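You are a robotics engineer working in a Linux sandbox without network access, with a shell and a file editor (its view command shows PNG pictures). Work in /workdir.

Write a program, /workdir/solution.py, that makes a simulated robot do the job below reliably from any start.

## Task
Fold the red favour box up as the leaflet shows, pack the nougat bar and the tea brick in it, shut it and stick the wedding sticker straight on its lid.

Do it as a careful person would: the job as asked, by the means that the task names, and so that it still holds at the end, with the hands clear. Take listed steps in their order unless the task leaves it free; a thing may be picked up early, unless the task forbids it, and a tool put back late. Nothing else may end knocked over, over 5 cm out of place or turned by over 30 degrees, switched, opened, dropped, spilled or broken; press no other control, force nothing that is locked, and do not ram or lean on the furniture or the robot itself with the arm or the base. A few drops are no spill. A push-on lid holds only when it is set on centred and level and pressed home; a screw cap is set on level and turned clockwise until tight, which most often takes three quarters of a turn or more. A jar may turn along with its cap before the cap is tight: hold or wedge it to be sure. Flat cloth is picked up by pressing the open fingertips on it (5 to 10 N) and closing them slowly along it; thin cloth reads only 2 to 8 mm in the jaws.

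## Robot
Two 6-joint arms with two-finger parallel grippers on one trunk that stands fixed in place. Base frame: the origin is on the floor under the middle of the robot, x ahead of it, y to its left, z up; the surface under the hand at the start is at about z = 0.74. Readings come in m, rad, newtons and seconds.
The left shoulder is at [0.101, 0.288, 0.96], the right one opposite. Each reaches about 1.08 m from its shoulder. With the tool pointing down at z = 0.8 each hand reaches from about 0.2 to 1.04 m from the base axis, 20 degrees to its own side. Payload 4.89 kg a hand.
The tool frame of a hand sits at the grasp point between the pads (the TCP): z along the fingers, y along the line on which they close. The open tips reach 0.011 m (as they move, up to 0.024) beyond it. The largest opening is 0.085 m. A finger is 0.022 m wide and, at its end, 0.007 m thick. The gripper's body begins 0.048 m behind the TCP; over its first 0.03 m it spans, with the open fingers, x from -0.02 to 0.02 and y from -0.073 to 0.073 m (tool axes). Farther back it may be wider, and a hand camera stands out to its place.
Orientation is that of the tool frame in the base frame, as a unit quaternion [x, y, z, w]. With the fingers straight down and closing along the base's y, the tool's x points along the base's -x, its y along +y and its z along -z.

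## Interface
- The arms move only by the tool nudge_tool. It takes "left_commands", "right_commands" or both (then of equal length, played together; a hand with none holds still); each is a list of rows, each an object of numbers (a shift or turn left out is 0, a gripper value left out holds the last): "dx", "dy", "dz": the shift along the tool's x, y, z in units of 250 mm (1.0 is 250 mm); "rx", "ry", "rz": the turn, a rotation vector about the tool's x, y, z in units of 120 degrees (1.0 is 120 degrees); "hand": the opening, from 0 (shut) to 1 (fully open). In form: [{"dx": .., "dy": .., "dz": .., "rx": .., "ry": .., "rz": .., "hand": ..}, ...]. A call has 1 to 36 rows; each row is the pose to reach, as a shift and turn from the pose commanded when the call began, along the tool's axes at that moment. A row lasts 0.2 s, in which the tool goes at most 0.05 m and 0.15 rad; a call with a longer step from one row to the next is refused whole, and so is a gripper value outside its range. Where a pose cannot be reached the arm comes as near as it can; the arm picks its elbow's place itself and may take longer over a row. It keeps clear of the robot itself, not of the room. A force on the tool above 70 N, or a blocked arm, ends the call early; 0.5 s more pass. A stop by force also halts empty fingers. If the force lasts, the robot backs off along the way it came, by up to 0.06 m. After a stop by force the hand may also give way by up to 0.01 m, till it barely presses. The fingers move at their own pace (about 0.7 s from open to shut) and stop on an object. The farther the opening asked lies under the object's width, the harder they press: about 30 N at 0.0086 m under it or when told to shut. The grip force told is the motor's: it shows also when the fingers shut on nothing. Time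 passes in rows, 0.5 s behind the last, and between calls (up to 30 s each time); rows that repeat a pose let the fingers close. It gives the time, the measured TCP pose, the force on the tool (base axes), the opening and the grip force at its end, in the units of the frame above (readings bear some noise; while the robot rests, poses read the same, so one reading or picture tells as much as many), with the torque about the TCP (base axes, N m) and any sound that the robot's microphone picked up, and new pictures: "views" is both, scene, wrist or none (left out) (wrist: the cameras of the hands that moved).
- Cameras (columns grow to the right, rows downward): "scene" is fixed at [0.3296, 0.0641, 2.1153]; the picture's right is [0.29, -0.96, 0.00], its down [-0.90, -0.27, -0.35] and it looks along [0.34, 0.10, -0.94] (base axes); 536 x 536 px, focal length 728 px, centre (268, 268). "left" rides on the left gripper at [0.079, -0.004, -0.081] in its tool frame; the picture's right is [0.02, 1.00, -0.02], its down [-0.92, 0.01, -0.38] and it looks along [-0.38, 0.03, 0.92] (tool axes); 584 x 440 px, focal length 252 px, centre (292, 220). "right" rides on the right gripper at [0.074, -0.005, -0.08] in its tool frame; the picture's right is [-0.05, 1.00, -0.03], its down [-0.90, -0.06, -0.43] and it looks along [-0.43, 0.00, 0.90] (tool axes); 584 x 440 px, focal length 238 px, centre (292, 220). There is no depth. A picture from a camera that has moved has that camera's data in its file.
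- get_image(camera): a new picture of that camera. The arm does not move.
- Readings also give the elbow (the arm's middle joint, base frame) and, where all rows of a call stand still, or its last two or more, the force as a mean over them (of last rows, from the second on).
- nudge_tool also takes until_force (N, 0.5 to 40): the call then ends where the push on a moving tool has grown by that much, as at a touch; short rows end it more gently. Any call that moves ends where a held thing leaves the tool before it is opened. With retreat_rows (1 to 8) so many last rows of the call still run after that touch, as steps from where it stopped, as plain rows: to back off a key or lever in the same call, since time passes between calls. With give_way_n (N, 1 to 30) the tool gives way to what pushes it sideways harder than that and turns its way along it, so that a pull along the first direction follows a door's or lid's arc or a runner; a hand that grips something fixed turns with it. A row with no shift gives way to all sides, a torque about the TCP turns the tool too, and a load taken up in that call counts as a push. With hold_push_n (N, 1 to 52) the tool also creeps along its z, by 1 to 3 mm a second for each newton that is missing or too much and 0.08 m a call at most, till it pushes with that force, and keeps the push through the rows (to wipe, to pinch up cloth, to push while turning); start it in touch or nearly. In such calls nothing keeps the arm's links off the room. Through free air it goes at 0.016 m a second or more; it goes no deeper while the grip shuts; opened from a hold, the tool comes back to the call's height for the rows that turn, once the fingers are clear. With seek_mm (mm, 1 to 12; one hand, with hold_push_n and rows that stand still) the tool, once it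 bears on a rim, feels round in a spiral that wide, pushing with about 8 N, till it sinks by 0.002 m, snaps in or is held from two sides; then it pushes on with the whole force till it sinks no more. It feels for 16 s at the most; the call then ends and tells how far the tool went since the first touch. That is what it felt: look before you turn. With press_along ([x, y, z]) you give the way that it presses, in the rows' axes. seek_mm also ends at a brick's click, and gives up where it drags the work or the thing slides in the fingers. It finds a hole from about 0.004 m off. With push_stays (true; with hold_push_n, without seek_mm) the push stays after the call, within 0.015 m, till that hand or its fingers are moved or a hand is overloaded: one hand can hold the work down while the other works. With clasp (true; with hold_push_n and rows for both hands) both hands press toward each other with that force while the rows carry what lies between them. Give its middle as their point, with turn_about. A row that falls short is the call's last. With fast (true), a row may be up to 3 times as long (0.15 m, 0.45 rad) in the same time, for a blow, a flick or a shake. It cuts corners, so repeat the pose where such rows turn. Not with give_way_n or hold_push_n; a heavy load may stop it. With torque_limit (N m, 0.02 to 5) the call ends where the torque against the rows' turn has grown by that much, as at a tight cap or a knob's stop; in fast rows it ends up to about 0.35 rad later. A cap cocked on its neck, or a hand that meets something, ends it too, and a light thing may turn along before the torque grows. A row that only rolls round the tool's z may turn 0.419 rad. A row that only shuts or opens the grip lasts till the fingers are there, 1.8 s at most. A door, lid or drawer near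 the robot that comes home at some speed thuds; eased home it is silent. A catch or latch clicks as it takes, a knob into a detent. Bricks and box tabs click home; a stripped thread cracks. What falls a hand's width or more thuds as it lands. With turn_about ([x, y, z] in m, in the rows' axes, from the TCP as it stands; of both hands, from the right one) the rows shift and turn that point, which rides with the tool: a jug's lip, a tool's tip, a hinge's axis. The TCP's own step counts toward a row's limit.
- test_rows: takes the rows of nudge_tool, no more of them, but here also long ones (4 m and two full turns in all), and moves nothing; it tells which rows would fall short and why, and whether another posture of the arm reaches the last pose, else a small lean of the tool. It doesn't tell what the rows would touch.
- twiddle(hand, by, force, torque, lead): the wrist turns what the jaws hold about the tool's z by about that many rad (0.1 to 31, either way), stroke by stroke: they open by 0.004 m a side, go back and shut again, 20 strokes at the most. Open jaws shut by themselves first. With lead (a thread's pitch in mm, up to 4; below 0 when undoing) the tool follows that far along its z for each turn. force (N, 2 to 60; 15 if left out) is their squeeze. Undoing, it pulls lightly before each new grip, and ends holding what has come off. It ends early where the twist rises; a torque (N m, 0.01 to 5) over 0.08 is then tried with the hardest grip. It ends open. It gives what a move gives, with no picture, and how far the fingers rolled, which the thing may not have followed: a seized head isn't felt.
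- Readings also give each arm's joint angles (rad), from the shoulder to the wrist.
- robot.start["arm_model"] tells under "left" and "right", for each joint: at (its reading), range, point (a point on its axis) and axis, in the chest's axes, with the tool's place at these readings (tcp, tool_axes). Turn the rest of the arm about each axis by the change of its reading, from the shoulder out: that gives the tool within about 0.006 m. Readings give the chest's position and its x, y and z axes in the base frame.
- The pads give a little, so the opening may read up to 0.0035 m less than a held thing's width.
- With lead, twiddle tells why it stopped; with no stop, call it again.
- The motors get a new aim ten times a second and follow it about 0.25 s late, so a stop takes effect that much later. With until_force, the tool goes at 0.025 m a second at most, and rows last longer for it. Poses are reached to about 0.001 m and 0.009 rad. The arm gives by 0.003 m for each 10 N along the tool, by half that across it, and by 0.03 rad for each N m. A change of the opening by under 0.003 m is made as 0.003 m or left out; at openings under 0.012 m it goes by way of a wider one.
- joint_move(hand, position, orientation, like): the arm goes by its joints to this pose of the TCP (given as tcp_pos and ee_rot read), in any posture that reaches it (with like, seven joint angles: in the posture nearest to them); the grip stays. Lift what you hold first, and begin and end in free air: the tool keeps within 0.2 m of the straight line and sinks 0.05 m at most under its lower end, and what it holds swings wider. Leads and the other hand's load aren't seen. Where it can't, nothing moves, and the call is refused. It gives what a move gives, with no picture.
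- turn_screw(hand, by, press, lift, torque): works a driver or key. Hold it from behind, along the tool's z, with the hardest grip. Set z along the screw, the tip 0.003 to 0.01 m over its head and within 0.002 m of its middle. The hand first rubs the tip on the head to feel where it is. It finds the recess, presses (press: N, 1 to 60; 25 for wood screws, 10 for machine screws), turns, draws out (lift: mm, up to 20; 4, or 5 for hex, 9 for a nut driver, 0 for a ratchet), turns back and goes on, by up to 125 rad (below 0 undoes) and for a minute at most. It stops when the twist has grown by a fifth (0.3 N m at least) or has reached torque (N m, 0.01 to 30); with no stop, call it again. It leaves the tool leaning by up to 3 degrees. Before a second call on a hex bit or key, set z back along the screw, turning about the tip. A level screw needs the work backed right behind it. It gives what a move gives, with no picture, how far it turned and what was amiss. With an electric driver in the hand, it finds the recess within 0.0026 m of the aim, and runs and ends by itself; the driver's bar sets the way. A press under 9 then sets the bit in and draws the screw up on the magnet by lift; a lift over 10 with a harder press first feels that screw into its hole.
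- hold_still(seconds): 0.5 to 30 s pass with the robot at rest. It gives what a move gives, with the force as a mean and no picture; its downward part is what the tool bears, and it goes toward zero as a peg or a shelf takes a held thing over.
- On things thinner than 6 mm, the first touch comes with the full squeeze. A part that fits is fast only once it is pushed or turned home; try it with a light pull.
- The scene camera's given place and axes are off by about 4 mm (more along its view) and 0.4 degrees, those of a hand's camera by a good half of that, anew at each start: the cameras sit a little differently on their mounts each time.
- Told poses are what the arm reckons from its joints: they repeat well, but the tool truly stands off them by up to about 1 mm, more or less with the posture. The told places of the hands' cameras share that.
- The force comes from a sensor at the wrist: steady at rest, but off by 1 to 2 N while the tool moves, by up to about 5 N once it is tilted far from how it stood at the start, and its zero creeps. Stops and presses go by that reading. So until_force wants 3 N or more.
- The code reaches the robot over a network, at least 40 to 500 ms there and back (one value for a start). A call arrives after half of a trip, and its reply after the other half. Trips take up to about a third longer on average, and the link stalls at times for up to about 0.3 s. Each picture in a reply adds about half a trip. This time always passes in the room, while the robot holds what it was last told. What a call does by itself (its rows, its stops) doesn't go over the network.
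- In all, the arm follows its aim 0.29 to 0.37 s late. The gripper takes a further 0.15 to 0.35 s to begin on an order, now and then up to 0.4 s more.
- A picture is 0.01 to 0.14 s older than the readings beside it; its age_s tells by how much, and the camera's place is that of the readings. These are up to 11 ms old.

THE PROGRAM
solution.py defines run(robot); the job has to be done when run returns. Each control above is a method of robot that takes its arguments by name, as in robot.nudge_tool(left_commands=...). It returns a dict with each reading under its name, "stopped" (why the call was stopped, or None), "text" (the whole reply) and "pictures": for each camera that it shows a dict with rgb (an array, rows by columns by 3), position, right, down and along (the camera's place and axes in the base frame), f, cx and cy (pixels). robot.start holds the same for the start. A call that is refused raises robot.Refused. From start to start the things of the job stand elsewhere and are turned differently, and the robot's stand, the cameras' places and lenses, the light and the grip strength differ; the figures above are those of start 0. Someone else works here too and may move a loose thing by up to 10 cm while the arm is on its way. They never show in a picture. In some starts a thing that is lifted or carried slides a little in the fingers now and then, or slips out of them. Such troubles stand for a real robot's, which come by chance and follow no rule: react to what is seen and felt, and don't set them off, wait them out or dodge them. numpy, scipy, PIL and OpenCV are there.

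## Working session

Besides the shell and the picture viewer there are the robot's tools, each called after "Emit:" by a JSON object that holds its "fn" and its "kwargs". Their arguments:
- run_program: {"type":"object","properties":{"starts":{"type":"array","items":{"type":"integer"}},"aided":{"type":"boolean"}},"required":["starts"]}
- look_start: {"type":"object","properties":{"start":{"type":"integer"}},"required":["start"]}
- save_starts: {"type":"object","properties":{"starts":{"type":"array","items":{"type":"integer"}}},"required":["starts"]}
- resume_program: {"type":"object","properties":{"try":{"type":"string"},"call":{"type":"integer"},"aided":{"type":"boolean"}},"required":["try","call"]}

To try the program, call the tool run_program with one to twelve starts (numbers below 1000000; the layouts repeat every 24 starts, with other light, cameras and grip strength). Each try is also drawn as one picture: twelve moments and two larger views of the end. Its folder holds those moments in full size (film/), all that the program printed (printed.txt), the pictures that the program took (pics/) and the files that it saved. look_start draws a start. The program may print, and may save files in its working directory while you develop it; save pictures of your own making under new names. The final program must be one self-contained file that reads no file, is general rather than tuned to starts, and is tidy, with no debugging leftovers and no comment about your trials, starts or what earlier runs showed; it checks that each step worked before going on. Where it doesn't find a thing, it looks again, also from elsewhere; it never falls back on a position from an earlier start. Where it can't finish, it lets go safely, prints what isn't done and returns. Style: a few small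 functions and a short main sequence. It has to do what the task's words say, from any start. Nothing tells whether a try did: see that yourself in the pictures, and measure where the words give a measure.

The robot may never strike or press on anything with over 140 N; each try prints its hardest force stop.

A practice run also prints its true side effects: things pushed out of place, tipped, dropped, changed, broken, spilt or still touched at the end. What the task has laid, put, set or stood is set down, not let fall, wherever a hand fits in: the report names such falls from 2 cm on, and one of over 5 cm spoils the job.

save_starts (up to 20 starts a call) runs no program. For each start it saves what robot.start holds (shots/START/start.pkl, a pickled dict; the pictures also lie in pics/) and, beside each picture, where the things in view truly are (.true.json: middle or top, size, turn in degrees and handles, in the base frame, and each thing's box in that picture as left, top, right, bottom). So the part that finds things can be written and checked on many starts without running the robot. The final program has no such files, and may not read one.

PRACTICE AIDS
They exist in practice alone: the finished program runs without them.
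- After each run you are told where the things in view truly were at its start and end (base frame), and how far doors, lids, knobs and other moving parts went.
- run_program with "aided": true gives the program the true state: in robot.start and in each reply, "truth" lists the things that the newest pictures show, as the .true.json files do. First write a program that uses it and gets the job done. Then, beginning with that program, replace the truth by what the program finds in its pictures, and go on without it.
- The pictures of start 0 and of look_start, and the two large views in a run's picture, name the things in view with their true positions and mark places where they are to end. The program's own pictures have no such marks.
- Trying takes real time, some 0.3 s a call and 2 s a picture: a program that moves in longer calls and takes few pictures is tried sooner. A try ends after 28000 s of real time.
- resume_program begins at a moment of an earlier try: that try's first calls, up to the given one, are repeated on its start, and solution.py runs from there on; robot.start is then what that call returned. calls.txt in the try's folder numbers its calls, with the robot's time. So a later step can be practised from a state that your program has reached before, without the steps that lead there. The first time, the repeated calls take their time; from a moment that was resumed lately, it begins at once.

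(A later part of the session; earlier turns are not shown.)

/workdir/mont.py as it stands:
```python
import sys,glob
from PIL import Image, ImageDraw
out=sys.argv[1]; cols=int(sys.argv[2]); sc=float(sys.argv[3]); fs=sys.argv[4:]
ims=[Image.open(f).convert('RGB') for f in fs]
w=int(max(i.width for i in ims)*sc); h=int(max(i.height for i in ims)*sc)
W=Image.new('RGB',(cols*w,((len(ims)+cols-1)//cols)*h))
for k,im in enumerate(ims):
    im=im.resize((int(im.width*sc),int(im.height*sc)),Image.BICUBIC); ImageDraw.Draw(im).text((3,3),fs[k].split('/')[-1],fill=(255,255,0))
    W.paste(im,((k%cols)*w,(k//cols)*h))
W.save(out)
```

```bash
cd /workdir && cat src/a_motion.py src/f_run.py; cat dev/bar145.py; cat mk.sh mkd.sh; cat dev/spy.py
```

```text
"""Folds the red favour box, packs the two bars, shuts the lid and puts the sticker on.

Lengths are in mm and angles in degrees. The box frame has its origin on the table under the
middle of the box's floor, x toward the lid, y to the left. A side is +1 (left) or -1 (right).
"""
import re

import cv2
import numpy as np
from scipy.spatial.transform import Rotation

X, Y, Z = np.eye(3)
LEFT, RIGHT = 1, -1
TOUCHED, LOST = 'as much as was asked', 'left the tool'
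DOWN = np.diag([-1.0, 1.0, -1.0])


class Trouble(Exception):
    """A step did not work and cannot be put right."""


def check(worked, complaint):
    if not worked:
        raise Trouble(complaint)


def unit(v):
    return np.asarray(v, float) / np.linalg.norm(v)


def rot(axis, degrees):
    return Rotation.from_rotvec(unit(axis) * np.radians(degrees)).as_matrix()


def sin(degrees):
    return np.sin(np.radians(degrees))


def cos(degrees):
    return np.cos(np.radians(degrees))


def span(first, last, step):
    return np.linspace(first, last, int(np.ceil(abs(last - first) / step)) + 1)


def tool(spin=0, lean_x=0, lean_y=0):
    """Fingers down and closing along y, spun about the vertical, the wrist leant toward +x and +y."""
    return rot(Y, lean_x) @ rot(X, -lean_y) @ rot(Z, spin) @ DOWN


def tip_reach(gap):
    """How far the fingertips stand beyond the TCP at this opening."""
    return np.sqrt(57.5 ** 2 - (gap / 2 - 5.5) ** 2) - 33


class Frame:
    def __init__(self, origin=(0, 0, 0), yaw=0.0):
        self.origin, self.yaw = np.array(origin, float), yaw

    @property
    def axes(self):
        return rot(Z, self.yaw)

    def world(self, point):
        return self.origin + np.asarray(point, float) @ self.axes.T

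    def local(self, point):
        return (np.asarray(point, float) - self.origin) @ self.axes

    def near(self, other, distance, turn):
        return np.linalg.norm((other.origin - self.origin)[:2]) < distance and abs(other.yaw - self.yaw) < turn


WORLD = Frame()
STILL = (None,)


class Hand:
    """One arm. A waypoint is (point between the fingertips, tool axes, opening), in a frame."""

    def __init__(self, robot, side, readings):
        self.robot, self.side, self.readings = robot, side, readings
        self.name = 'left' if side == LEFT else 'right'
        self.gap, self.clicks = self.width, 0
        self.shoulder = np.add(readings['chest position'], robot.start['arm_model'][self.name]['point'][0]) * 1000

    def read(self, key):
        return np.array(self.readings[f'{self.name}_{key}'], float)

    @property
    def pose(self):
        return self.read('tcp_pos') * 1000, Rotation.from_quat(self.read('ee_rot')).as_matrix()

    @property
    def width(self):
        return float(self.read('gripper_width')) * 1000

    def tip(self, frame):
        place, axes = self.pose
        return frame.local(place + axes[:, 2] * tip_reach(self.gap))

    def axes(self, frame):
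        return frame.axes.T @ self.pose[1]

    def force(self, frame):
        return self.read('ft_force') @ frame.axes

    def parts(self):
        """The corners of blocks that hold the fingers, the hand's camera and its wrist, in the base frame."""
        def block(*slices):
            return tip + np.array([(x, y, -back) for back, xs, ys in slices for x in xs for y in ys]) @ axes.T

        tip, axes, half = self.tip(WORLD), self.axes(WORLD), self.width / 2
        for sign in (1, -1):
            slices = [(back, (-wide, wide), (sign * inner, sign * outer)) for back, wide, inner, outer in (
                (-3, 14, half - 3, half + 11), (36, 17, half - 3, half + 23), (52, 22, half - 6, half + 34), (85, 23, 0, 74))]
            yield from (block(*pair) for pair in zip(slices, slices[1:]))
        yield block((66, (-23, 23), (-40, 40)), (105, (-40, 40), (-45, 45)), (330, (-60, 60), (-60, 60)))

    def slack(self, frame, tip, axes):
        """How much farther the arm could stretch with its shut fingertips in this pose."""
        along = frame.axes @ axes[:, 2]
        wrist = frame.world(tip) - 266 * along - self.shoulder
        distance = np.hypot(*wrist[:2])
        bearing = np.arctan2(wrist[1], wrist[0]) + self.side * np.arcsin(134 / distance)
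        link = unit([-along[2], along[0] * np.cos(bearing) + along[1] * np.sin(bearing)])
        return 817 - np.linalg.norm([np.sqrt(distance ** 2 - 134 ** 2), wrist[2]] - 100 * link)

    def within_reach(self, frame, tip, axes):
        """These tool axes, with the wrist leant toward the shoulder as far as the reach needs."""
        about = np.cross(tip - frame.local(self.shoulder), Z)
        for lean in np.arange(0, 58, .5):
            if self.slack(frame, tip, rot(about, lean) @ axes) > 8:
                return rot(about, lean) @ axes
        raise Trouble(f'the {self.name} hand cannot reach')

    def nudge(self, rows, **options):
        reply = self.robot.nudge_tool(**{self.name + '_commands': rows}, **options)
        self.readings.update(reply)
        self.clicks += ''.join(re.findall('heard:.*', reply['text'])).count('click')
        if 'out of reach' in reply['text']:
            raise Trouble(f'the {self.name} hand cannot reach')
        if reply['stopped'] and not any(words in reply['stopped'] for words in (TOUCHED, LOST)):
            raise Trouble(f"the {self.name} hand was {reply['stopped']}")
        return reply

    def plan(self, frame, waypoints, step, turn):
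        """Cuts the way through the waypoints into TCP poses one row apart."""
        tip, axes, gap = self.tip(frame), self.axes(frame), self.gap
        poses = []
        for waypoint in waypoints:
            to_tip, to_axes, to_gap = (old if new is None else new for old, new in
                                       zip((tip, axes, gap), (*waypoint, None, None)))
            to_axes = self.within_reach(frame, to_tip, to_axes)
            shift, swing = np.subtract(to_tip, tip), Rotation.from_matrix(axes.T @ to_axes).as_rotvec()
            count = int(np.ceil(max(np.linalg.norm(shift) / step, np.degrees(np.linalg.norm(swing)) / turn, 1)))
            for part in np.arange(1, count + 1) / count:
                now = frame.axes @ axes @ Rotation.from_rotvec(swing * part).as_matrix()
                opening = gap + (to_gap - gap) * part
                poses.append((frame.world(tip + shift * part) - now[:, 2] * tip_reach(opening), now, opening))
            tip, axes, gap = np.array(to_tip, float), to_axes, to_gap
        return poses

    def row(self, start, place, axes, gap):
        change = [*(place - start[0]) @ start[1] / 250,
                  *Rotation.from_matrix(start[1].T @ axes).as_rotvec(degrees=True) / 120]
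        row = dict(zip(('dx', 'dy', 'dz', 'rx', 'ry', 'rz'), map(float, change)))
        if gap != self.gap:
            row['hand'], self.gap = float(np.clip(gap / 85, 0, 1)), gap
        return row

    def move(self, frame, *waypoints, step=40, turn=8, **options):
        """Goes through the waypoints; only a touch that was asked for ends the way early."""
        poses, start = self.plan(frame, waypoints, step, turn), self.pose
        while poses:
            batch = poses[:36]
            stopped = self.nudge([self.row(start, *pose) for pose in batch], **options)['stopped']
            if not stopped:
                poses, start = poses[36:], batch[-1]
            elif TOUCHED in stopped:
                return True
            else:
                poses, start = poses[int(re.search(r'row (\d+)', stopped)[1]) - 1:], self.pose
                self.gap = self.width
        return False

    def shift(self, frame, by, **options):
        return self.move(frame, (self.tip(frame) + by,), **options)

    def grip(self, gap):
        self.gap = gap
        self.nudge([{'hand': gap / 85}])
        return self.width

    def touch(self, frame, by, force=3):
        """Moves by at most this much; tells whether something was met."""
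        return self.shift(frame, by, step=2.5, until_force=force)

    def push(self, frame, along, force, *waypoints, **options):
        """Goes through the waypoints while it keeps up a push."""
        return self.move(frame, *waypoints, hold_push_n=force,
                         press_along=(unit(along) @ self.axes(frame)).tolist(), **options)

    def press(self, force, sideways=0 * Z):
        """Presses down, with just this share of the force to a side, until the hand is next moved."""
        self.push(WORLD, sideways - Z, force, *[STILL] * 5, push_stays=True)
        for _ in range(2):
            drag = self.force(WORLD) * [1, 1, 0] + force * sideways
            if np.linalg.norm(drag) > 3.5:
                self.push(WORLD, sideways - Z, force, (self.tip(WORLD) + .17 * drag,), STILL, STILL, push_stays=True)

    def wait(self, seconds):
        self.readings.update(self.robot.hold_still(seconds=seconds))


def withdraw(hand):
    """Sets down a bar that the hand carries, lets go and lifts the hand clear."""
    try:
        if hand.width > 15 and holds_bar(hand):
            hand.touch(WORLD, -120 * Z, 7)
        hand.grip(min(hand.width + 12, 85))
        let_go(hand, WORLD, 1000)
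    except (Trouble, hand.robot.Refused) as trouble:
        print(f'The {hand.name} hand is not clear: {trouble}.')


STEPS = [(Job.survey, 'finding the box'), (fold_box, 'folding the box'), (pack, 'packing the bars'),
         (shut_lid, 'shutting the lid'), (stick_on, 'putting the sticker on'), (Job.park, 'parking the hands')]


def run(robot):
    job = Job(robot)
    for done, (step, _) in enumerate(STEPS):
        try:
            step(job)
        except (Trouble, robot.Refused) as trouble:
            print(f"Stopped: {trouble}. Not done: {', '.join(name for _, name in STEPS[done:])}.")
            for hand in job.hand.values():
                withdraw(hand)
            return
    print('The box is folded, packed and shut, and the sticker is on its lid.')
import sys,json,inspect
sys.path.insert(0,'/workdir')
from solution import *
import solution
from PIL import Image
src=inspect.getsource(seek_bars).replace('.115','.04').replace('for _, bar in sorted','for sc, bar in sorted').replace('bars.append(bar)','bars.append(bar); bar.score=sc')
exec(src)
def load(p):
    j=json.load(open(p+'.json')); j=j.get('camera',j) if isinstance(j.get('camera'),dict) else j
    return View(dict(j,rgb=np.array(Image.open(p+'.png').convert('RGB'))),np.zeros(6))
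for n in ('028_scene','037_left','042_left'):
    v=load('runs/078_start145/pics/'+n)
    print(n,[(b.origin[:2].round().tolist(),b.yaw,int(b.size[1]),round(b.score,3)) for b in seek_bars(v,np.array([900,0,731.5]),540)[:5]])
v=load('runs/078_start145/pics/028_scene')
print('table',v.colour[100,250],v.colour[150,260],v.colour[420,380],'bar',v.colour[136:144,288:294].mean((0,1)))
fr=Frame([900,0,751.5],23)
col=v.from_above(v.colour,fr,(540,540),3)
bare=bare_table(col)
rgb=np.exp(v.from_above(v.logs,fr,(540,540),3))-8
p=fr.local([1026,49,752]); r,c=int(p[0]/3+180),int(p[1]/3+180)
s=np.s_[r-45:r+45,c-30:c+30]
im=np.hstack([rgb[s],np.dstack([bare[s]*255]*3),np.dstack([col[s][...,0]*400]*3),np.dstack([(col[s][...,1]+.3)*600]*3)])
Image.fromarray(np.uint8(im.clip(0,255))).resize((960,360),0).save('v/b145.png')
#!/bin/bash
# final build
cd /workdir; cat src/[a-f]_*.py | grep -v 'job\.rep(' > solution.py; python3 -m py_compile solution.py
#!/bin/bash
# development build: the sources plus the spy
cd /workdir; cat src/[a-e]_*.py dev/spy.py "$@" > solution.py; python3 -m py_compile solution.py


import pickle, sys, copy, time
np.set_printoptions(precision=1, suppress=True, linewidth=200)
def log(*a, to='log.txt'):
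    with open(to, 'a') as f: f.write(' '.join(map(str, a)) + '\n')
NAMES = {'front wall': ('wall', -1), 'back wall': ('wall', 1), 'lid': 'lid', 'tuck flap': 'tuck'}
SHORT = {('wall', -1): 'F', ('wall', 1): 'B', 'lid': 'lid', 'tuck': 'tuck'}
for _n, _s in (('left', 1), ('right', -1)):
    for _k, _f, _a in (('front ear', ('ear', -1), 'fe'), ('back ear', ('ear', 1), 'be'), ('outer wall', ('outer',), 'o'), ('wall top', ('rim',), 't'), ('inner wall', ('inner',), 'i'), ('lid wing', ('wing',), 'w')):
        NAMES[f'{_n} {_k}'] = (*_f, _s); SHORT[(*_f, _s)] = _n[0].upper() + _a
def caller(skip=()):
    f = sys._getframe(2)
    while f.f_code.co_name in ('f', 'nudge', 'move', 'shift', 'touch', 'push', 'press', 'grip', 'wait', 'view', 'look', 'angle', '<listcomp>', *skip): f = f.f_back
    return f'{f.f_code.co_name}:{f.f_lineno}'
class Spy:
    def __init__(s, robot):
        s.r = robot; s.start = robot.start; s.Refused = robot.Refused; s.n = 0; s.T = {}; s.note(robot.start); s.job = None
    def note(s, o):
        for k in o.get('truth') or []: s.T[k['name'].replace('red favour box ', '')] = dict(k, n=s.n)
    def __getattr__(s, name):
        def f(**kw):
            s.n += 1
            o = getattr(s.r, name)(**kw)
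            if o.get('pictures'): s.note(o); s.pic = list(o['pictures'].values())[0]
            st = o.get('stopped') or ''; who = caller()
            if st and TOUCHED not in st and (LOST not in st or 'bar' in who or 'stick' in who): log(f'  #{s.n} {who} stopped:', st[:110])
            for l in o.get('text', '').split('\n'):
                if any(w in l.lower() for w in ('heard', 'short', 'crack')): log(f'  #{s.n} {who}', l[:160])
            if name == 'nudge_tool' and s.job.box:
                h = s.job.hand[1 if 'left_commands' in kw else -1]; h.readings.update(o); B = s.job.box
                log(f'#{s.n} {who}', "%s:%.0f,%.0f,%.1f f%.0f,%.0f,%.0f g%.1f" % (h.name[0], *h.tip(B), *h.force(B), h.width), 'T' * (TOUCHED in st) + 'L' * (LOST in st), to='trace.txt')
            return o
        return f
PlainJob = Job
class Job(PlainJob):
    FIX = False; TOL = 6
    def __init__(s, robot):
        super().__init__(Spy(robot)); s.robot.job = s; s.kept = []; s.was = {}; s.trueH = None
    def view(s, camera):
        v = super().view(camera); p = s.robot.pic
        s.kept.append(dict({k: p[k] for k in p if k != 'rgb'}, camera=camera, png=cv2.imencode('.png', p['rgb'])[1], hidden=cv2.imencode('.png', v.hidden)[1]))
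        return v
    def state(s): return copy.deepcopy(dict(box=vars(s.box) if s.box else None, errors=s.errors, tints=s.tints, edge=vars(s.edge) if s.edge else None, n=s.robot.n))
    def resume(s, *paths):
        tip = s.hand[1].tip(WORLD) + s.hand[-1].tip(WORLD)
        s.restore(min(('/workdir/runs/' + p for p in paths), key=lambda p: np.linalg.norm(sum(h[0] for h in pickle.load(open(p, 'rb'))['hands'].values()) - tip)))
    def restore(s, path):
        d = pickle.load(open(path, 'rb'))['after']; s.box = Box(Z, 0, Z); vars(s.box).update(d['box']); s.errors = d['errors']; s.tints = d.get('tints', {}); s.edge = Frame(**d['edge']); s.robot.n = d['n']
        s.hand[1].wait(.5)
        for h in s.hand.values(): h.gap = h.width if h.width > 4 else 0
    def fresh(s, n0): return {k: v for k, v in s.robot.T.items() if v['n'] > n0}
    def record(s, name, fn, *args, **kw):
        s.kept = []; before = s.state(); out = None
        try: out = fn(*args, **kw)
        finally:
            T = s.fresh(before['n'])
            pickle.dump(dict(before=before, after=s.state(), args=[vars(a) if isinstance(a, Frame) else a for a in args], kw=kw, pics=s.kept, T=T, allT=s.robot.T,
                             hands={d: (h.tip(WORLD), h.axes(WORLD), h.width) for d, h in s.hand.items()}), open(f'{s.robot.n:04d}_{name}.pkl', 'wb'))
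        return out, T
    def true_pose(s, T):
        b = T['red favour box']; yaw = (b['yaw'] + 180) % 180 - 90
        if 'left outer wall' in T and 'right outer wall' in T:
            d = np.subtract(T['left outer wall']['pivot'], T['right outer wall']['pivot']); yaw = np.degrees(np.arctan2(-d[0], d[1]))
        return np.array(b['centre']) * 1000 - 1.5 * Z, yaw, b['tilt']
    def changes(s, T, flaps=()):
        now = {NAMES[k]: v['now'] for k, v in T.items() if k in NAMES}
        out = [f'{SHORT[k]}={v:.0f}' for k, v in now.items() if k not in flaps and abs(v - s.was.get(k, 0)) > s.TOL]
        s.was.update({k: v for k, v in now.items() if k in flaps or abs(v - s.was.get(k, 0)) > s.TOL})
        return now, ' '.join(sorted(out))
    def survey(s):
        _, T = s.record('survey', super().survey); B = s.box
        if T:
            o, yaw, _ = s.true_pose(T); P = lambda k: np.array(T[k]['pivot']) * 1000
            H = np.mean([np.linalg.norm(P(a + ' wall top') - P(a + ' outer wall')) for a in ('left', 'right') if a + ' wall top' in T and a + ' outer wall' in T])
            log('survey err', B.origin - o, f'{B.yaw - yaw:.1f}', 'LWH', np.array([B.L, B.W, B.H]), np.array([B.L, B.W, B.H]) - [*np.array(T['red favour box']['size'][:2]) * 1000, H])
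        else: log('survey', B.origin, f'{B.yaw:.1f}', np.array([B.L, B.W, B.H]))
    def look(s, *flaps, **kw):
        B = s.box; was = Frame(B.origin, B.yaw)
        out, T = s.record('look', super().look, *flaps, **kw); now, ch = s.changes(T, flaps); t = []
        d = was.local(B.origin)
        if np.hypot(*d[:2]) > 5 or abs(B.yaw - was.yaw) > 2: t.append('mv %.0f,%.0f/%.0f' % (*d[:2], B.yaw - was.yaw))
        if 'red favour box' in T:
            o, yaw, tilt = s.true_pose(T); e = -B.local(o); bad = np.hypot(*e[:2]) > 3 or abs(B.yaw - yaw) > 1.6
            if np.hypot(*e[:2]) > 2.4 or abs(B.yaw - yaw) > 1.2: t.append('err %.1f,%.1f/%.1f' % (*e[:2], B.yaw - yaw) + '!!' * int(bad))
            if tilt or e[2] < -3: t.append(f'tilt{tilt}/z{-e[2]:.0f}')
            if bad and s.FIX: B.origin[:2], B.yaw = o[:2], yaw
        for k in flaps:
            bad = k in now and abs(B.folds[k] - now[k]) > 7
            t.append(f'{SHORT[k]}={B.folds[k]:.0f}' + (f'({now[k]:.0f})' if k in now else '') + '!!' * int(bad))
            if bad and s.FIX: B.folds[k] = now[k]
        if t or ch: log(f'#{s.robot.n}', caller().split(':')[0], *t, '|' * bool(ch), ch)
        return out
    def rep(s, tag, cams='', hands=()):
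        n0 = s.robot.n; B = s.box
        if s.robot.T: s.record('rep', lambda tag: [s.view({'s': 'scene', 'l': 'left', 'r': 'right'}[c]) for c in cams], tag)
        T = s.fresh(n0); t = []
        if 'red favour box' in T:
            o, yaw, tilt = s.true_pose(T); e = B.local(o)
            if np.linalg.norm(e) > 4 or abs(yaw - B.yaw) > 1.6: t.append('box %.0f,%.0f,%.0f/%.0f/%d' % (*e, yaw - B.yaw, tilt))
        for k in ('nougat bar', 'tea brick', 'wedding sticker'):
            if k in T and np.linalg.norm(np.array(T[k]['centre']) * 1000 - s.hand[hands[0]].tip(WORLD)) < 110 and tag not in ('pressed', 'shut', 'held'):
                t.append('%s %.0f,%.0f,%.0f/%.0f/%d' % (k[0], *B.local(np.array(T[k]['centre']) * 1000), (T[k]['yaw'] - B.yaw) % 180 - 90, T[k]['tilt']))
        log(f' #{s.robot.n}', tag, *["%.0f,%.0f,%.0f f%.0f,%.0f,%.0f g%.0f" % (*h.tip(B), *h.force(B), h.width) for h in (s.hand[d] for d in hands)], *t, s.changes(T)[1])
    def compare(s, what, found, T, names, add=0):
        for f in found:
            c = [(np.linalg.norm(np.array(T[k]['centre']) * 1000 - f.origin), k) for k in names if k in T] if f else []
            if not c: log(f'#{s.robot.n}', what, f and f.origin.round()); continue
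            k = min(c)[1]; e = -f.local(np.array(T[k]['centre']) * 1000); a = (f.yaw - T[k]['yaw'] - add + 90) % 180 - 90
            if np.linalg.norm(e) > (4 if 'near' in what else 10) or abs(a) > (1.5 if 'near' in what else 7): log(f'#{s.robot.n}', what, k[:3], 'err', e, f'{a:.1f}')
    def loose_bars(s, *a):
        out, T = s.record('bars', super().loose_bars, *a); s.compare('bars', out, T, ('nougat bar', 'tea brick')); return out
    def bar_near(s, *a):
        out, T = s.record('barnear', super().bar_near, *a); s.compare('bar near', [out], T, ('nougat bar', 'tea brick')); return out
    def packed_bars(s):
        out, T = s.record('packed', super().packed_bars)
        log(f'#{s.robot.n} in box', *['%.0f,%.0f' % tuple(b[:2]) for b in out], '|', *['%s %.0f,%.0f,%.0f' % (k[0], *p) for k in ('nougat bar', 'tea brick') if k in T for p in [s.box.local(np.array(T[k]['centre']) * 1000)] if np.hypot(*p[:2]) < 120])
        return out
    def stuck_sticker(s, *a):
        out, T = s.record('stuck', super().stuck_sticker, *a); B = s.box; k = T.get('wedding sticker')
        log(f'#{s.robot.n} stuck', out and '%.0f,%.0f/%.1f' % (*B.local(out.origin)[:2], out.yaw - B.yaw), k and '(%.0f,%.0f/%.0f/%d)' % (*B.local(np.array(k['centre']) * 1000)[:2], (k['yaw'] - B.yaw) % 180 - 90, k['tilt']) or ''); return out
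    def sticker(s):
        out, T = s.record('sticker', super().sticker); s.compare('sticker', [out], T, ('wedding sticker',), 90); return out
    def sticker_near(s, *a):
        out, T = s.record('stnear', super().sticker_near, *a); s.compare('sticker near', [out], T, ('wedding sticker',), 90); return out
def run(robot):
    t0 = time.time()
    try:
        main(robot); log('DONE', round(time.time() - t0))
    except Exception as e:
        import traceback
        log('EXC', repr(e), [f'{f.name}:{f.lineno}' for f in traceback.extract_tb(e.__traceback__)][2:])
def main(robot):
    job = Job(robot); job.survey(); fold_box(job); pack(job); shut_lid(job); stick_on(job); job.park()
```

```bash
cd /workdir && ls runs/083_start1019/pics | grep png | tail -50 | tr '\n' ' '; echo; ls runs/083_start1033/pics | grep png | tail -50 | tr '\n' ' '; grep -n "def packed_bars" -A32 src/d_fold.py
```

```text
350_right.png 357_scene.png 358_left.png 359_right.png 365_scene.png 366_left.png 367_right.png 374_scene.png 375_left.png 376_right.png 377_scene.png 380_left.png 391_scene.png 392_left.png 393_right.png 394_scene.png 397_left.png 403_scene.png 404_left.png 405_right.png 412_left.png 421_left.png 425_scene.png 426_left.png 427_right.png 428_scene.png 440_scene.png 441_left.png 442_right.png 443_scene.png 446_left.png 452_scene.png 453_left.png 454_right.png 461_left.png 470_left.png 479_left.png 489_left.png 498_left.png 507_left.png 517_left.png 526_left.png 535_left.png 544_left.png 554_left.png 563_left.png 572_left.png 582_left.png 591_left.png 600_left.png 
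322_left.png 323_right.png 331_scene.png 332_left.png 333_right.png 340_scene.png 341_left.png 342_right.png 348_scene.png 349_left.png 350_right.png 357_scene.png 358_left.png 359_right.png 360_scene.png 374_scene.png 375_left.png 376_right.png 384_scene.png 387_left.png 393_scene.png 394_left.png 395_right.png 402_left.png 411_left.png 421_left.png 430_left.png 439_left.png 449_left.png 458_left.png 467_left.png 477_left.png 486_left.png 495_left.png 504_left.png 514_left.png 517_scene.png 518_left.png 519_right.png 520_scene.png 523_left.png 529_scene.png 530_left.png 531_right.png 542_left.png 551_left.png 560_left.png 570_left.png 579_left.png 588_left.png 
```

```bash
cd /workdir && P=runs/083_start1033/pics; python3 mont.py v/p1033.png 3 0.8 $P/387_left.png $P/402_left.png $P/411_left.png $P/421_left.png $P/458_left.png $P/514_left.png $P/523_left.png $P/542_left.png $P/588_left.png; P=runs/083_start1019/pics; python3 mont.py v/p1019.png 3 0.8 $P/397_left.png $P/412_left.png $P/421_left.png $P/446_left.png $P/461_left.png $P/470_left.png $P/479_left.png $P/535_left.png $P/600_left.png
```

```text
(no output)
```

View /workdir/v/p1033.png

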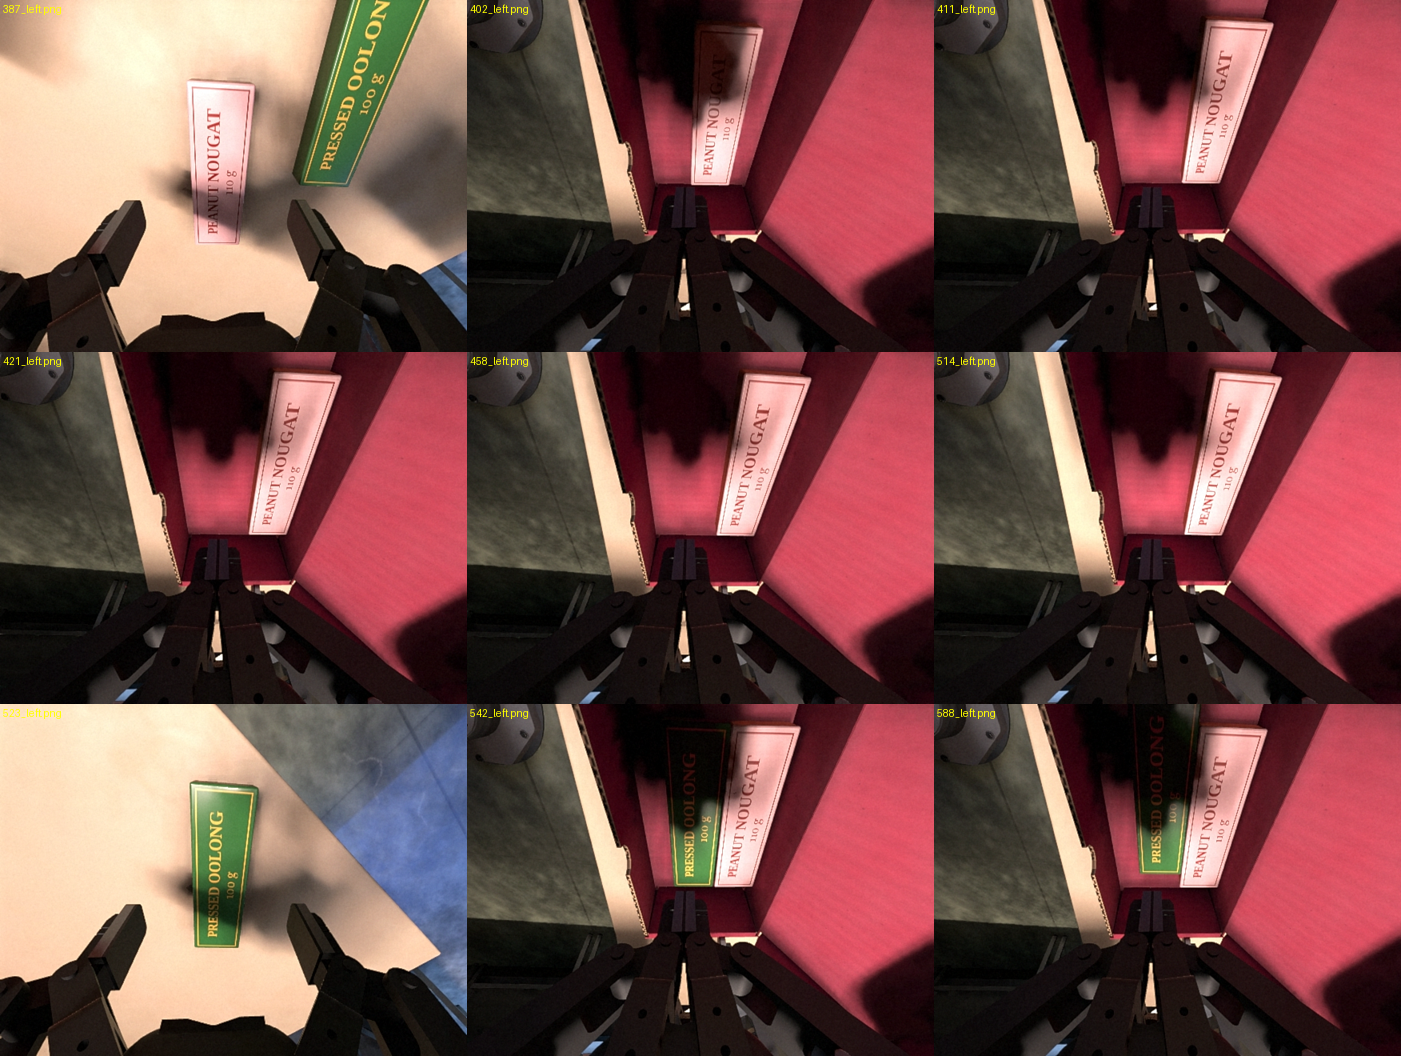

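View /workdir/v/p1019.png

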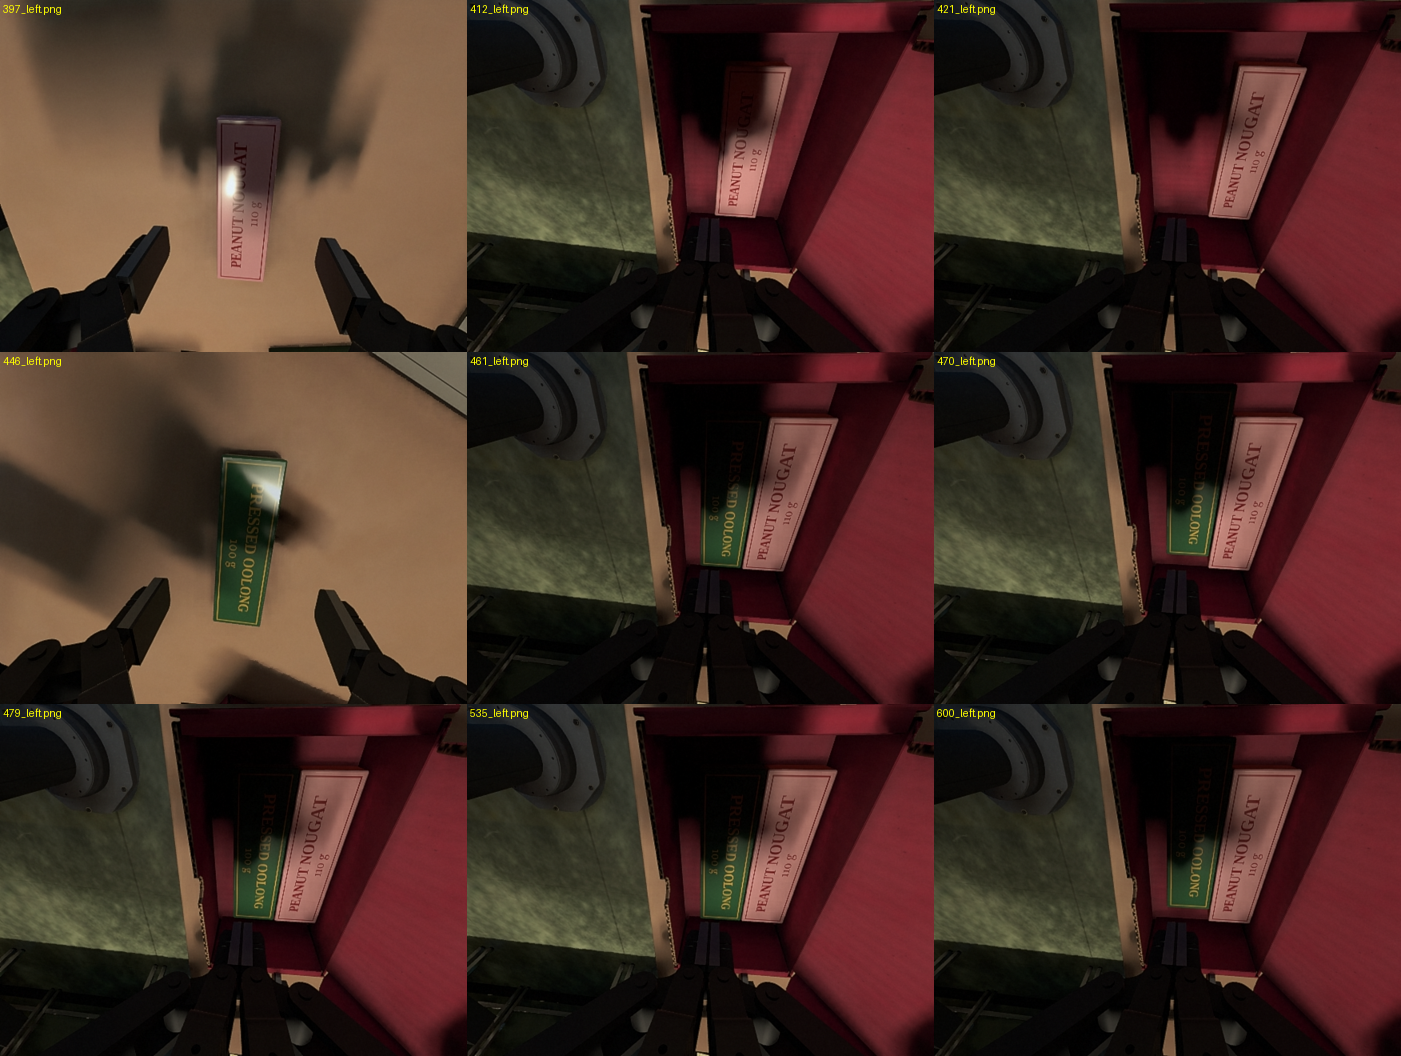

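```bash
cd /workdir && ls runs/*/*_packed.pkl | wc -l; ls runs/*/*_packed.pkl | cut -d/ -f2 | cut -d_ -f1 | uniq -c | tr '\n' ' '; echo; grep -l packed dev/*.py *.py *.sh; cat dev/fake.py | head -40; sed -n 395,425p runs/083_start1033/calls.txt | cut -c1-200; ls shots/1033 shots/1033/pics
```

```text
219
      8 060      28 065      38 066      31 068      32 072      36 073      44 075       1 076       1 077 
dev/fake.py
dev/spy.py
ends.py
solution.py
import pickle, sys, collections
from scipy.spatial import cKDTree
BARS = ('nougat bar', 'tea brick')
def check(*a): pass
def truth_of(s):
    T = {}
    for c in ['scene', 'left', 'right']:
        for t in json.load(open(f'shots/{s}/pics/000_{c}.true.json'))['things']: T[t['name'].replace('red favour box ', '')] = t
    t = T['wedding sticker']; T['label feeder'] = dict(centre=Frame(np.array(t['centre']) * 1000, t['yaw'] + 90).world([45, 0, -37]) / 1000, yaw=t['yaw'], size=[.12, .118, .075])
    return T
class FakeHand(Hand):
    def move(self, frame, *way, step=40, turn=8, **o):
        poses = self.plan(frame, [w for w in way if w is not STILL] or [STILL], 25, 15)
        f = sys._getframe(1)
        while f.f_code.co_name in ('shift', 'touch', 'push', 'press', 'bear_on', 'pinch', 'let_go', 'lift_flap'): f = f.f_back
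        tag = f'{f.f_code.co_name}/{self.name[0]}'
        for p, R, g in poses:
            self.readings[self.name + '_tcp_pos'] = p / 1000; self.readings[self.name + '_ee_rot'] = Rotation.from_matrix(R).as_quat(); self.gap = g
            self.job.audit(self, tag)
        return 'until_force' not in o
    def within_reach(self, frame, tip, axes):
        out = super().within_reach(frame, tip, axes); f = sys._getframe(1)
        while f.f_code.co_name in ('plan', 'move', 'shift', 'touch', 'push', 'press', 'bear_on', 'pinch', 'let_go', 'lift_flap'): f = f.f_back
        if f.f_code.co_name not in ('pick_bar', 'pack', 'drag'): self.job.note(f'{f.f_code.co_name}/{self.name[0]} lean', -np.degrees(Rotation.from_matrix(out @ axes.T).magnitude()), -.9)
        return out
    def touch(self, frame, by, force=3): return self.shift(frame, np.array(by) * .6) and 'pick' not in sys._getframe(1).f_code.co_name
    def grip(self, g): self.gap = g
    def wait(self, s): pass
    width = property(lambda s: 41 if 37 < s.gap < 39 and 'bar' in sys._getframe(1).f_code.co_name else 10)
    gap = 85
class Job:
    def __init__(s, n):
        class R: start = pickle.load(open(f'shots/{n}/start.pkl', 'rb'))
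        s.readings = dict(R.start); s.hand = {d: FakeHand(R, d, s.readings) for d in SIDES}
        for h in s.hand.values(): h.job = s
        s.T = T = truth_of(n); b = T['red favour box']; P = lambda k: np.array(T[k]['pivot']) * 1000
        H = np.mean([np.linalg.norm(P(a + ' wall top') - P(a + ' outer wall')) for a in ('left', 'right') if a + ' wall top' in T and a + ' outer wall' in T])
        s.box = Box(np.array(b['centre']) * 1000 - 1.5 * Z, b['yaw'] + 90, (*np.array(b['size'][:2]) * 1000, H))
        s.edge = find_table_edge(View(load_pic(f'shots/{n}/pics/000_scene.png'), np.zeros(6)), s.box); s.o = f'({s.box.origin[0]:.0f},{s.box.origin[1]:.0f},{s.box.yaw:.0f})'; s.bad = {}; Job.last = s
    def survey(s): pass
395 918.5 s nudge_tool
396 921.0 s nudge_tool
397 923.9 s nudge_tool
398 925.3 s nudge_tool
399 927.5 s nudge_tool
400 928.6 s nudge_tool
401 930.4 s nudge_tool
402 932.2 s nudge_tool
403 932.4 s get_image
404 934.0 s nudge_tool
405 936.5 s nudge_tool
406 939.4 s nudge_tool
407 940.9 s nudge_tool
408 943.1 s nudge_tool
409 944.1 s nudge_tool
410 945.9 s nudge_tool
411 947.7 s nudge_tool
412 947.9 s get_image
413 949.5 s nudge_tool
414 951.9 s nudge_tool
415 954.8 s nudge_tool
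416 956.2 s nudge_tool
417 958.4 s nudge_tool
418 959.4 s nudge_tool
419 961.2 s nudge_tool
420 963.0 s nudge_tool
421 963.2 s get_image
422 964.8 s nudge_tool
423 967.2 s nudge_tool
424 970.0 s nudge_tool
425 971.4 s nudge_tool
shots/1033:
pics
start.pkl

shots/1033/pics:
000_left.json
000_left.png
000_left.true.json
000_right.json
000_right.png
000_right.true.json
000_scene.json
000_scene.png
000_scene.true.json
```

```bash
cd /workdir && cat src/b_box.py; cat dev/reg.py | head -60
```

```text
FRONT, BACK = -1, 1
SIDES = ENDS = (1, -1)
CARD = 3.0


def round_about(corners):
    """Points along the sides of a polygon, in order."""
    return np.linspace(corners, np.roll(corners, -1, 0), 6, endpoint=False, axis=1).reshape(-1, 3)


class Box(Frame):
    """The carton: where it lies, its length, width and height, and how far each flap is folded."""

    def __init__(self, origin, yaw, size, folds=()):
        super().__init__(origin, yaw)
        self.L, self.W, self.H = size
        self.folds = dict(folds)

    def placed(self, origin, yaw):
        return Box(origin, yaw, (self.L, self.W, self.H), self.folds)

    def flaps(self):
        """Each flap as it lies flat: name, parent, a point of its crease, outward, along, outline."""
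        L, W, H = self.L, self.W, self.H

        def both(*half):
            return [*half, *[(out, -along) for out, along in half[::-1]]]

        wall, lid, tuck, ear, wing = L / 2 - 3, L / 2 - 11, L / 2 - 15.7, .45 * W + 1.4, H - 5
        yield 'floor', None, -W / 2 * X, X, Y, both((0, L / 2), (W, L / 2))
        yield ('wall', FRONT), 'floor', -W / 2 * X, -X, Y, both((0, wall), (H, wall), (H, 11), (H - 8, 8), (H - 11, 2))
        yield ('wall', BACK), 'floor', W / 2 * X, X, Y, both((0, wall), (H + 1, wall))
        yield 'lid', ('wall', BACK), (W / 2 + H + 1) * X, X, Y, both((0, lid), (W - 3, lid))
        yield 'tuck', 'lid', (1.5 * W + H - 2) * X, X, Y, both((0, tuck), (H - 27, tuck), (H - 13, tuck - 6), (H - 7, tuck - 20))
        for side in SIDES:
            out = side * Y
            for end in ENDS:
                yield (('ear', end, side), ('wall', end), end * W / 2 * X + (L / 2 - 3.5) * out, out, end * X,
                       [(0, 3.5), (ear, 3.5), (ear, H - 17), (25, H - 3), (0, H - 3)])
            yield ('outer', side), 'floor', L / 2 * out, out, X, both((0, W / 2 + 1), (H, W / 2 + 1))
            yield ('rim', side), ('outer', side), (L / 2 + H) * out, out, X, both((0, W / 2 - 3), (6.9, W / 2 - 3))
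            yield ('inner', side), ('rim', side), (L / 2 + H + 6.9) * out, out, X, both((0, W / 2 - 3), (H - 1.9, W / 2 - 5.5))
            yield (('wing', side), 'lid', (W / 2 + H + 1) * X + lid * out, out, X,
                   np.array([(0, .01), (.26, .05), (.52, .165), (.75, .3), (.92, .43), (1, .57), (1, .72), (0, .88)]) * (wing, W - 3))

    def panels(self):
        """Each flap as it now stands: a point of its crease, its axes (outward, along, inner face), its outline."""
        moves, panels = {None: (np.eye(3), CARD / 2 * Z)}, {}
        for name, parent, crease, outward, along, outline in self.flaps():
            turn, shift = moves[parent]
            place, turn = turn @ crease + shift, turn @ rot(np.cross(outward, Z), self.folds.get(name, 0))
            moves[name] = turn, place - turn @ crease
            panels[name] = place, np.array([outward, along, Z]) @ turn.T, np.array(outline, float)
        return panels

    def faces(self):
        """The card's red faces and its bare cut edges, each as (corners, outward normal, whether it is red)."""
        panels, faces = self.panels(), []
        places, lines = zip(*[(place, axes[1]) for place, axes, _ in panels.values()])
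        for place, axes, outline in panels.values():
            ring, lift = place + outline @ axes[:2], axes[2] * CARD / 2
            faces += [(ring + lift, lift, True), (ring - lift, -lift, True)]
            on_crease = np.linalg.norm(np.cross(ring[:, None] - places, lines), axis=2) < 1
            after = np.roll(ring, -1, 0)
            normals = np.cross(after - ring, np.cross(ring, after).sum(0))
            for a, b, normal, crease in zip(ring, after, normals, (on_crease & np.roll(on_crease, -1, 0)).any(1)):
                faces.append((np.array([a + lift, b + lift, b - lift, a - lift]), normal, crease))
        return faces


class Block(Frame):
    """A bar or the sticker: a block round its origin."""

    def __init__(self, origin, yaw, size):
        super().__init__(origin, yaw)
        self.size = np.array(size, float)

    def faces(self):
        square = np.array([(1, 1, 1), (-1, 1, 1), (-1, -1, 1), (1, -1, 1)]) / 2
        return [(sign * np.roll(square, k, 1) * self.size, sign * np.roll(Z, k), True) for k in range(3) for sign in (1, -1)]

    def outline(self):
        """Points all round its top, in the base frame."""
        return round_about(self.world(self.faces()[0][0]))
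import sys, multiprocessing
def one(f):
    p=pickle.load(open(f,'rb'))
    if not p['args'] or len(p['pics'])!=3 or not all(isinstance(k,(str,tuple)) for k in p['args']) or set(p['kw'])-{'swing','swings'}: return
    T=p['T']; ks=[k for k in p['args'] if SHORT[k] in T]
    if not ks: return
    s,B,V,p=replay(f,folds=PRE(p))
    return f,s,max(abs(B.folds[k]-T[SHORT[k]]['now']) for k in ks),SHORT[ks[0]]
def PRE(p): return {}
def regress(pat,lim=4):
    with multiprocessing.get_context('fork').Pool(2) as P: R=[r for r in P.map(one,sorted(glob.glob(pat)),1) if r]
    for f,s,e,k in R:
        if e>lim: print(k,s)
    print(len(R),'looks; median',np.median([r[2] for r in R]),'over',sum(r[2]>lim for r in R))
```

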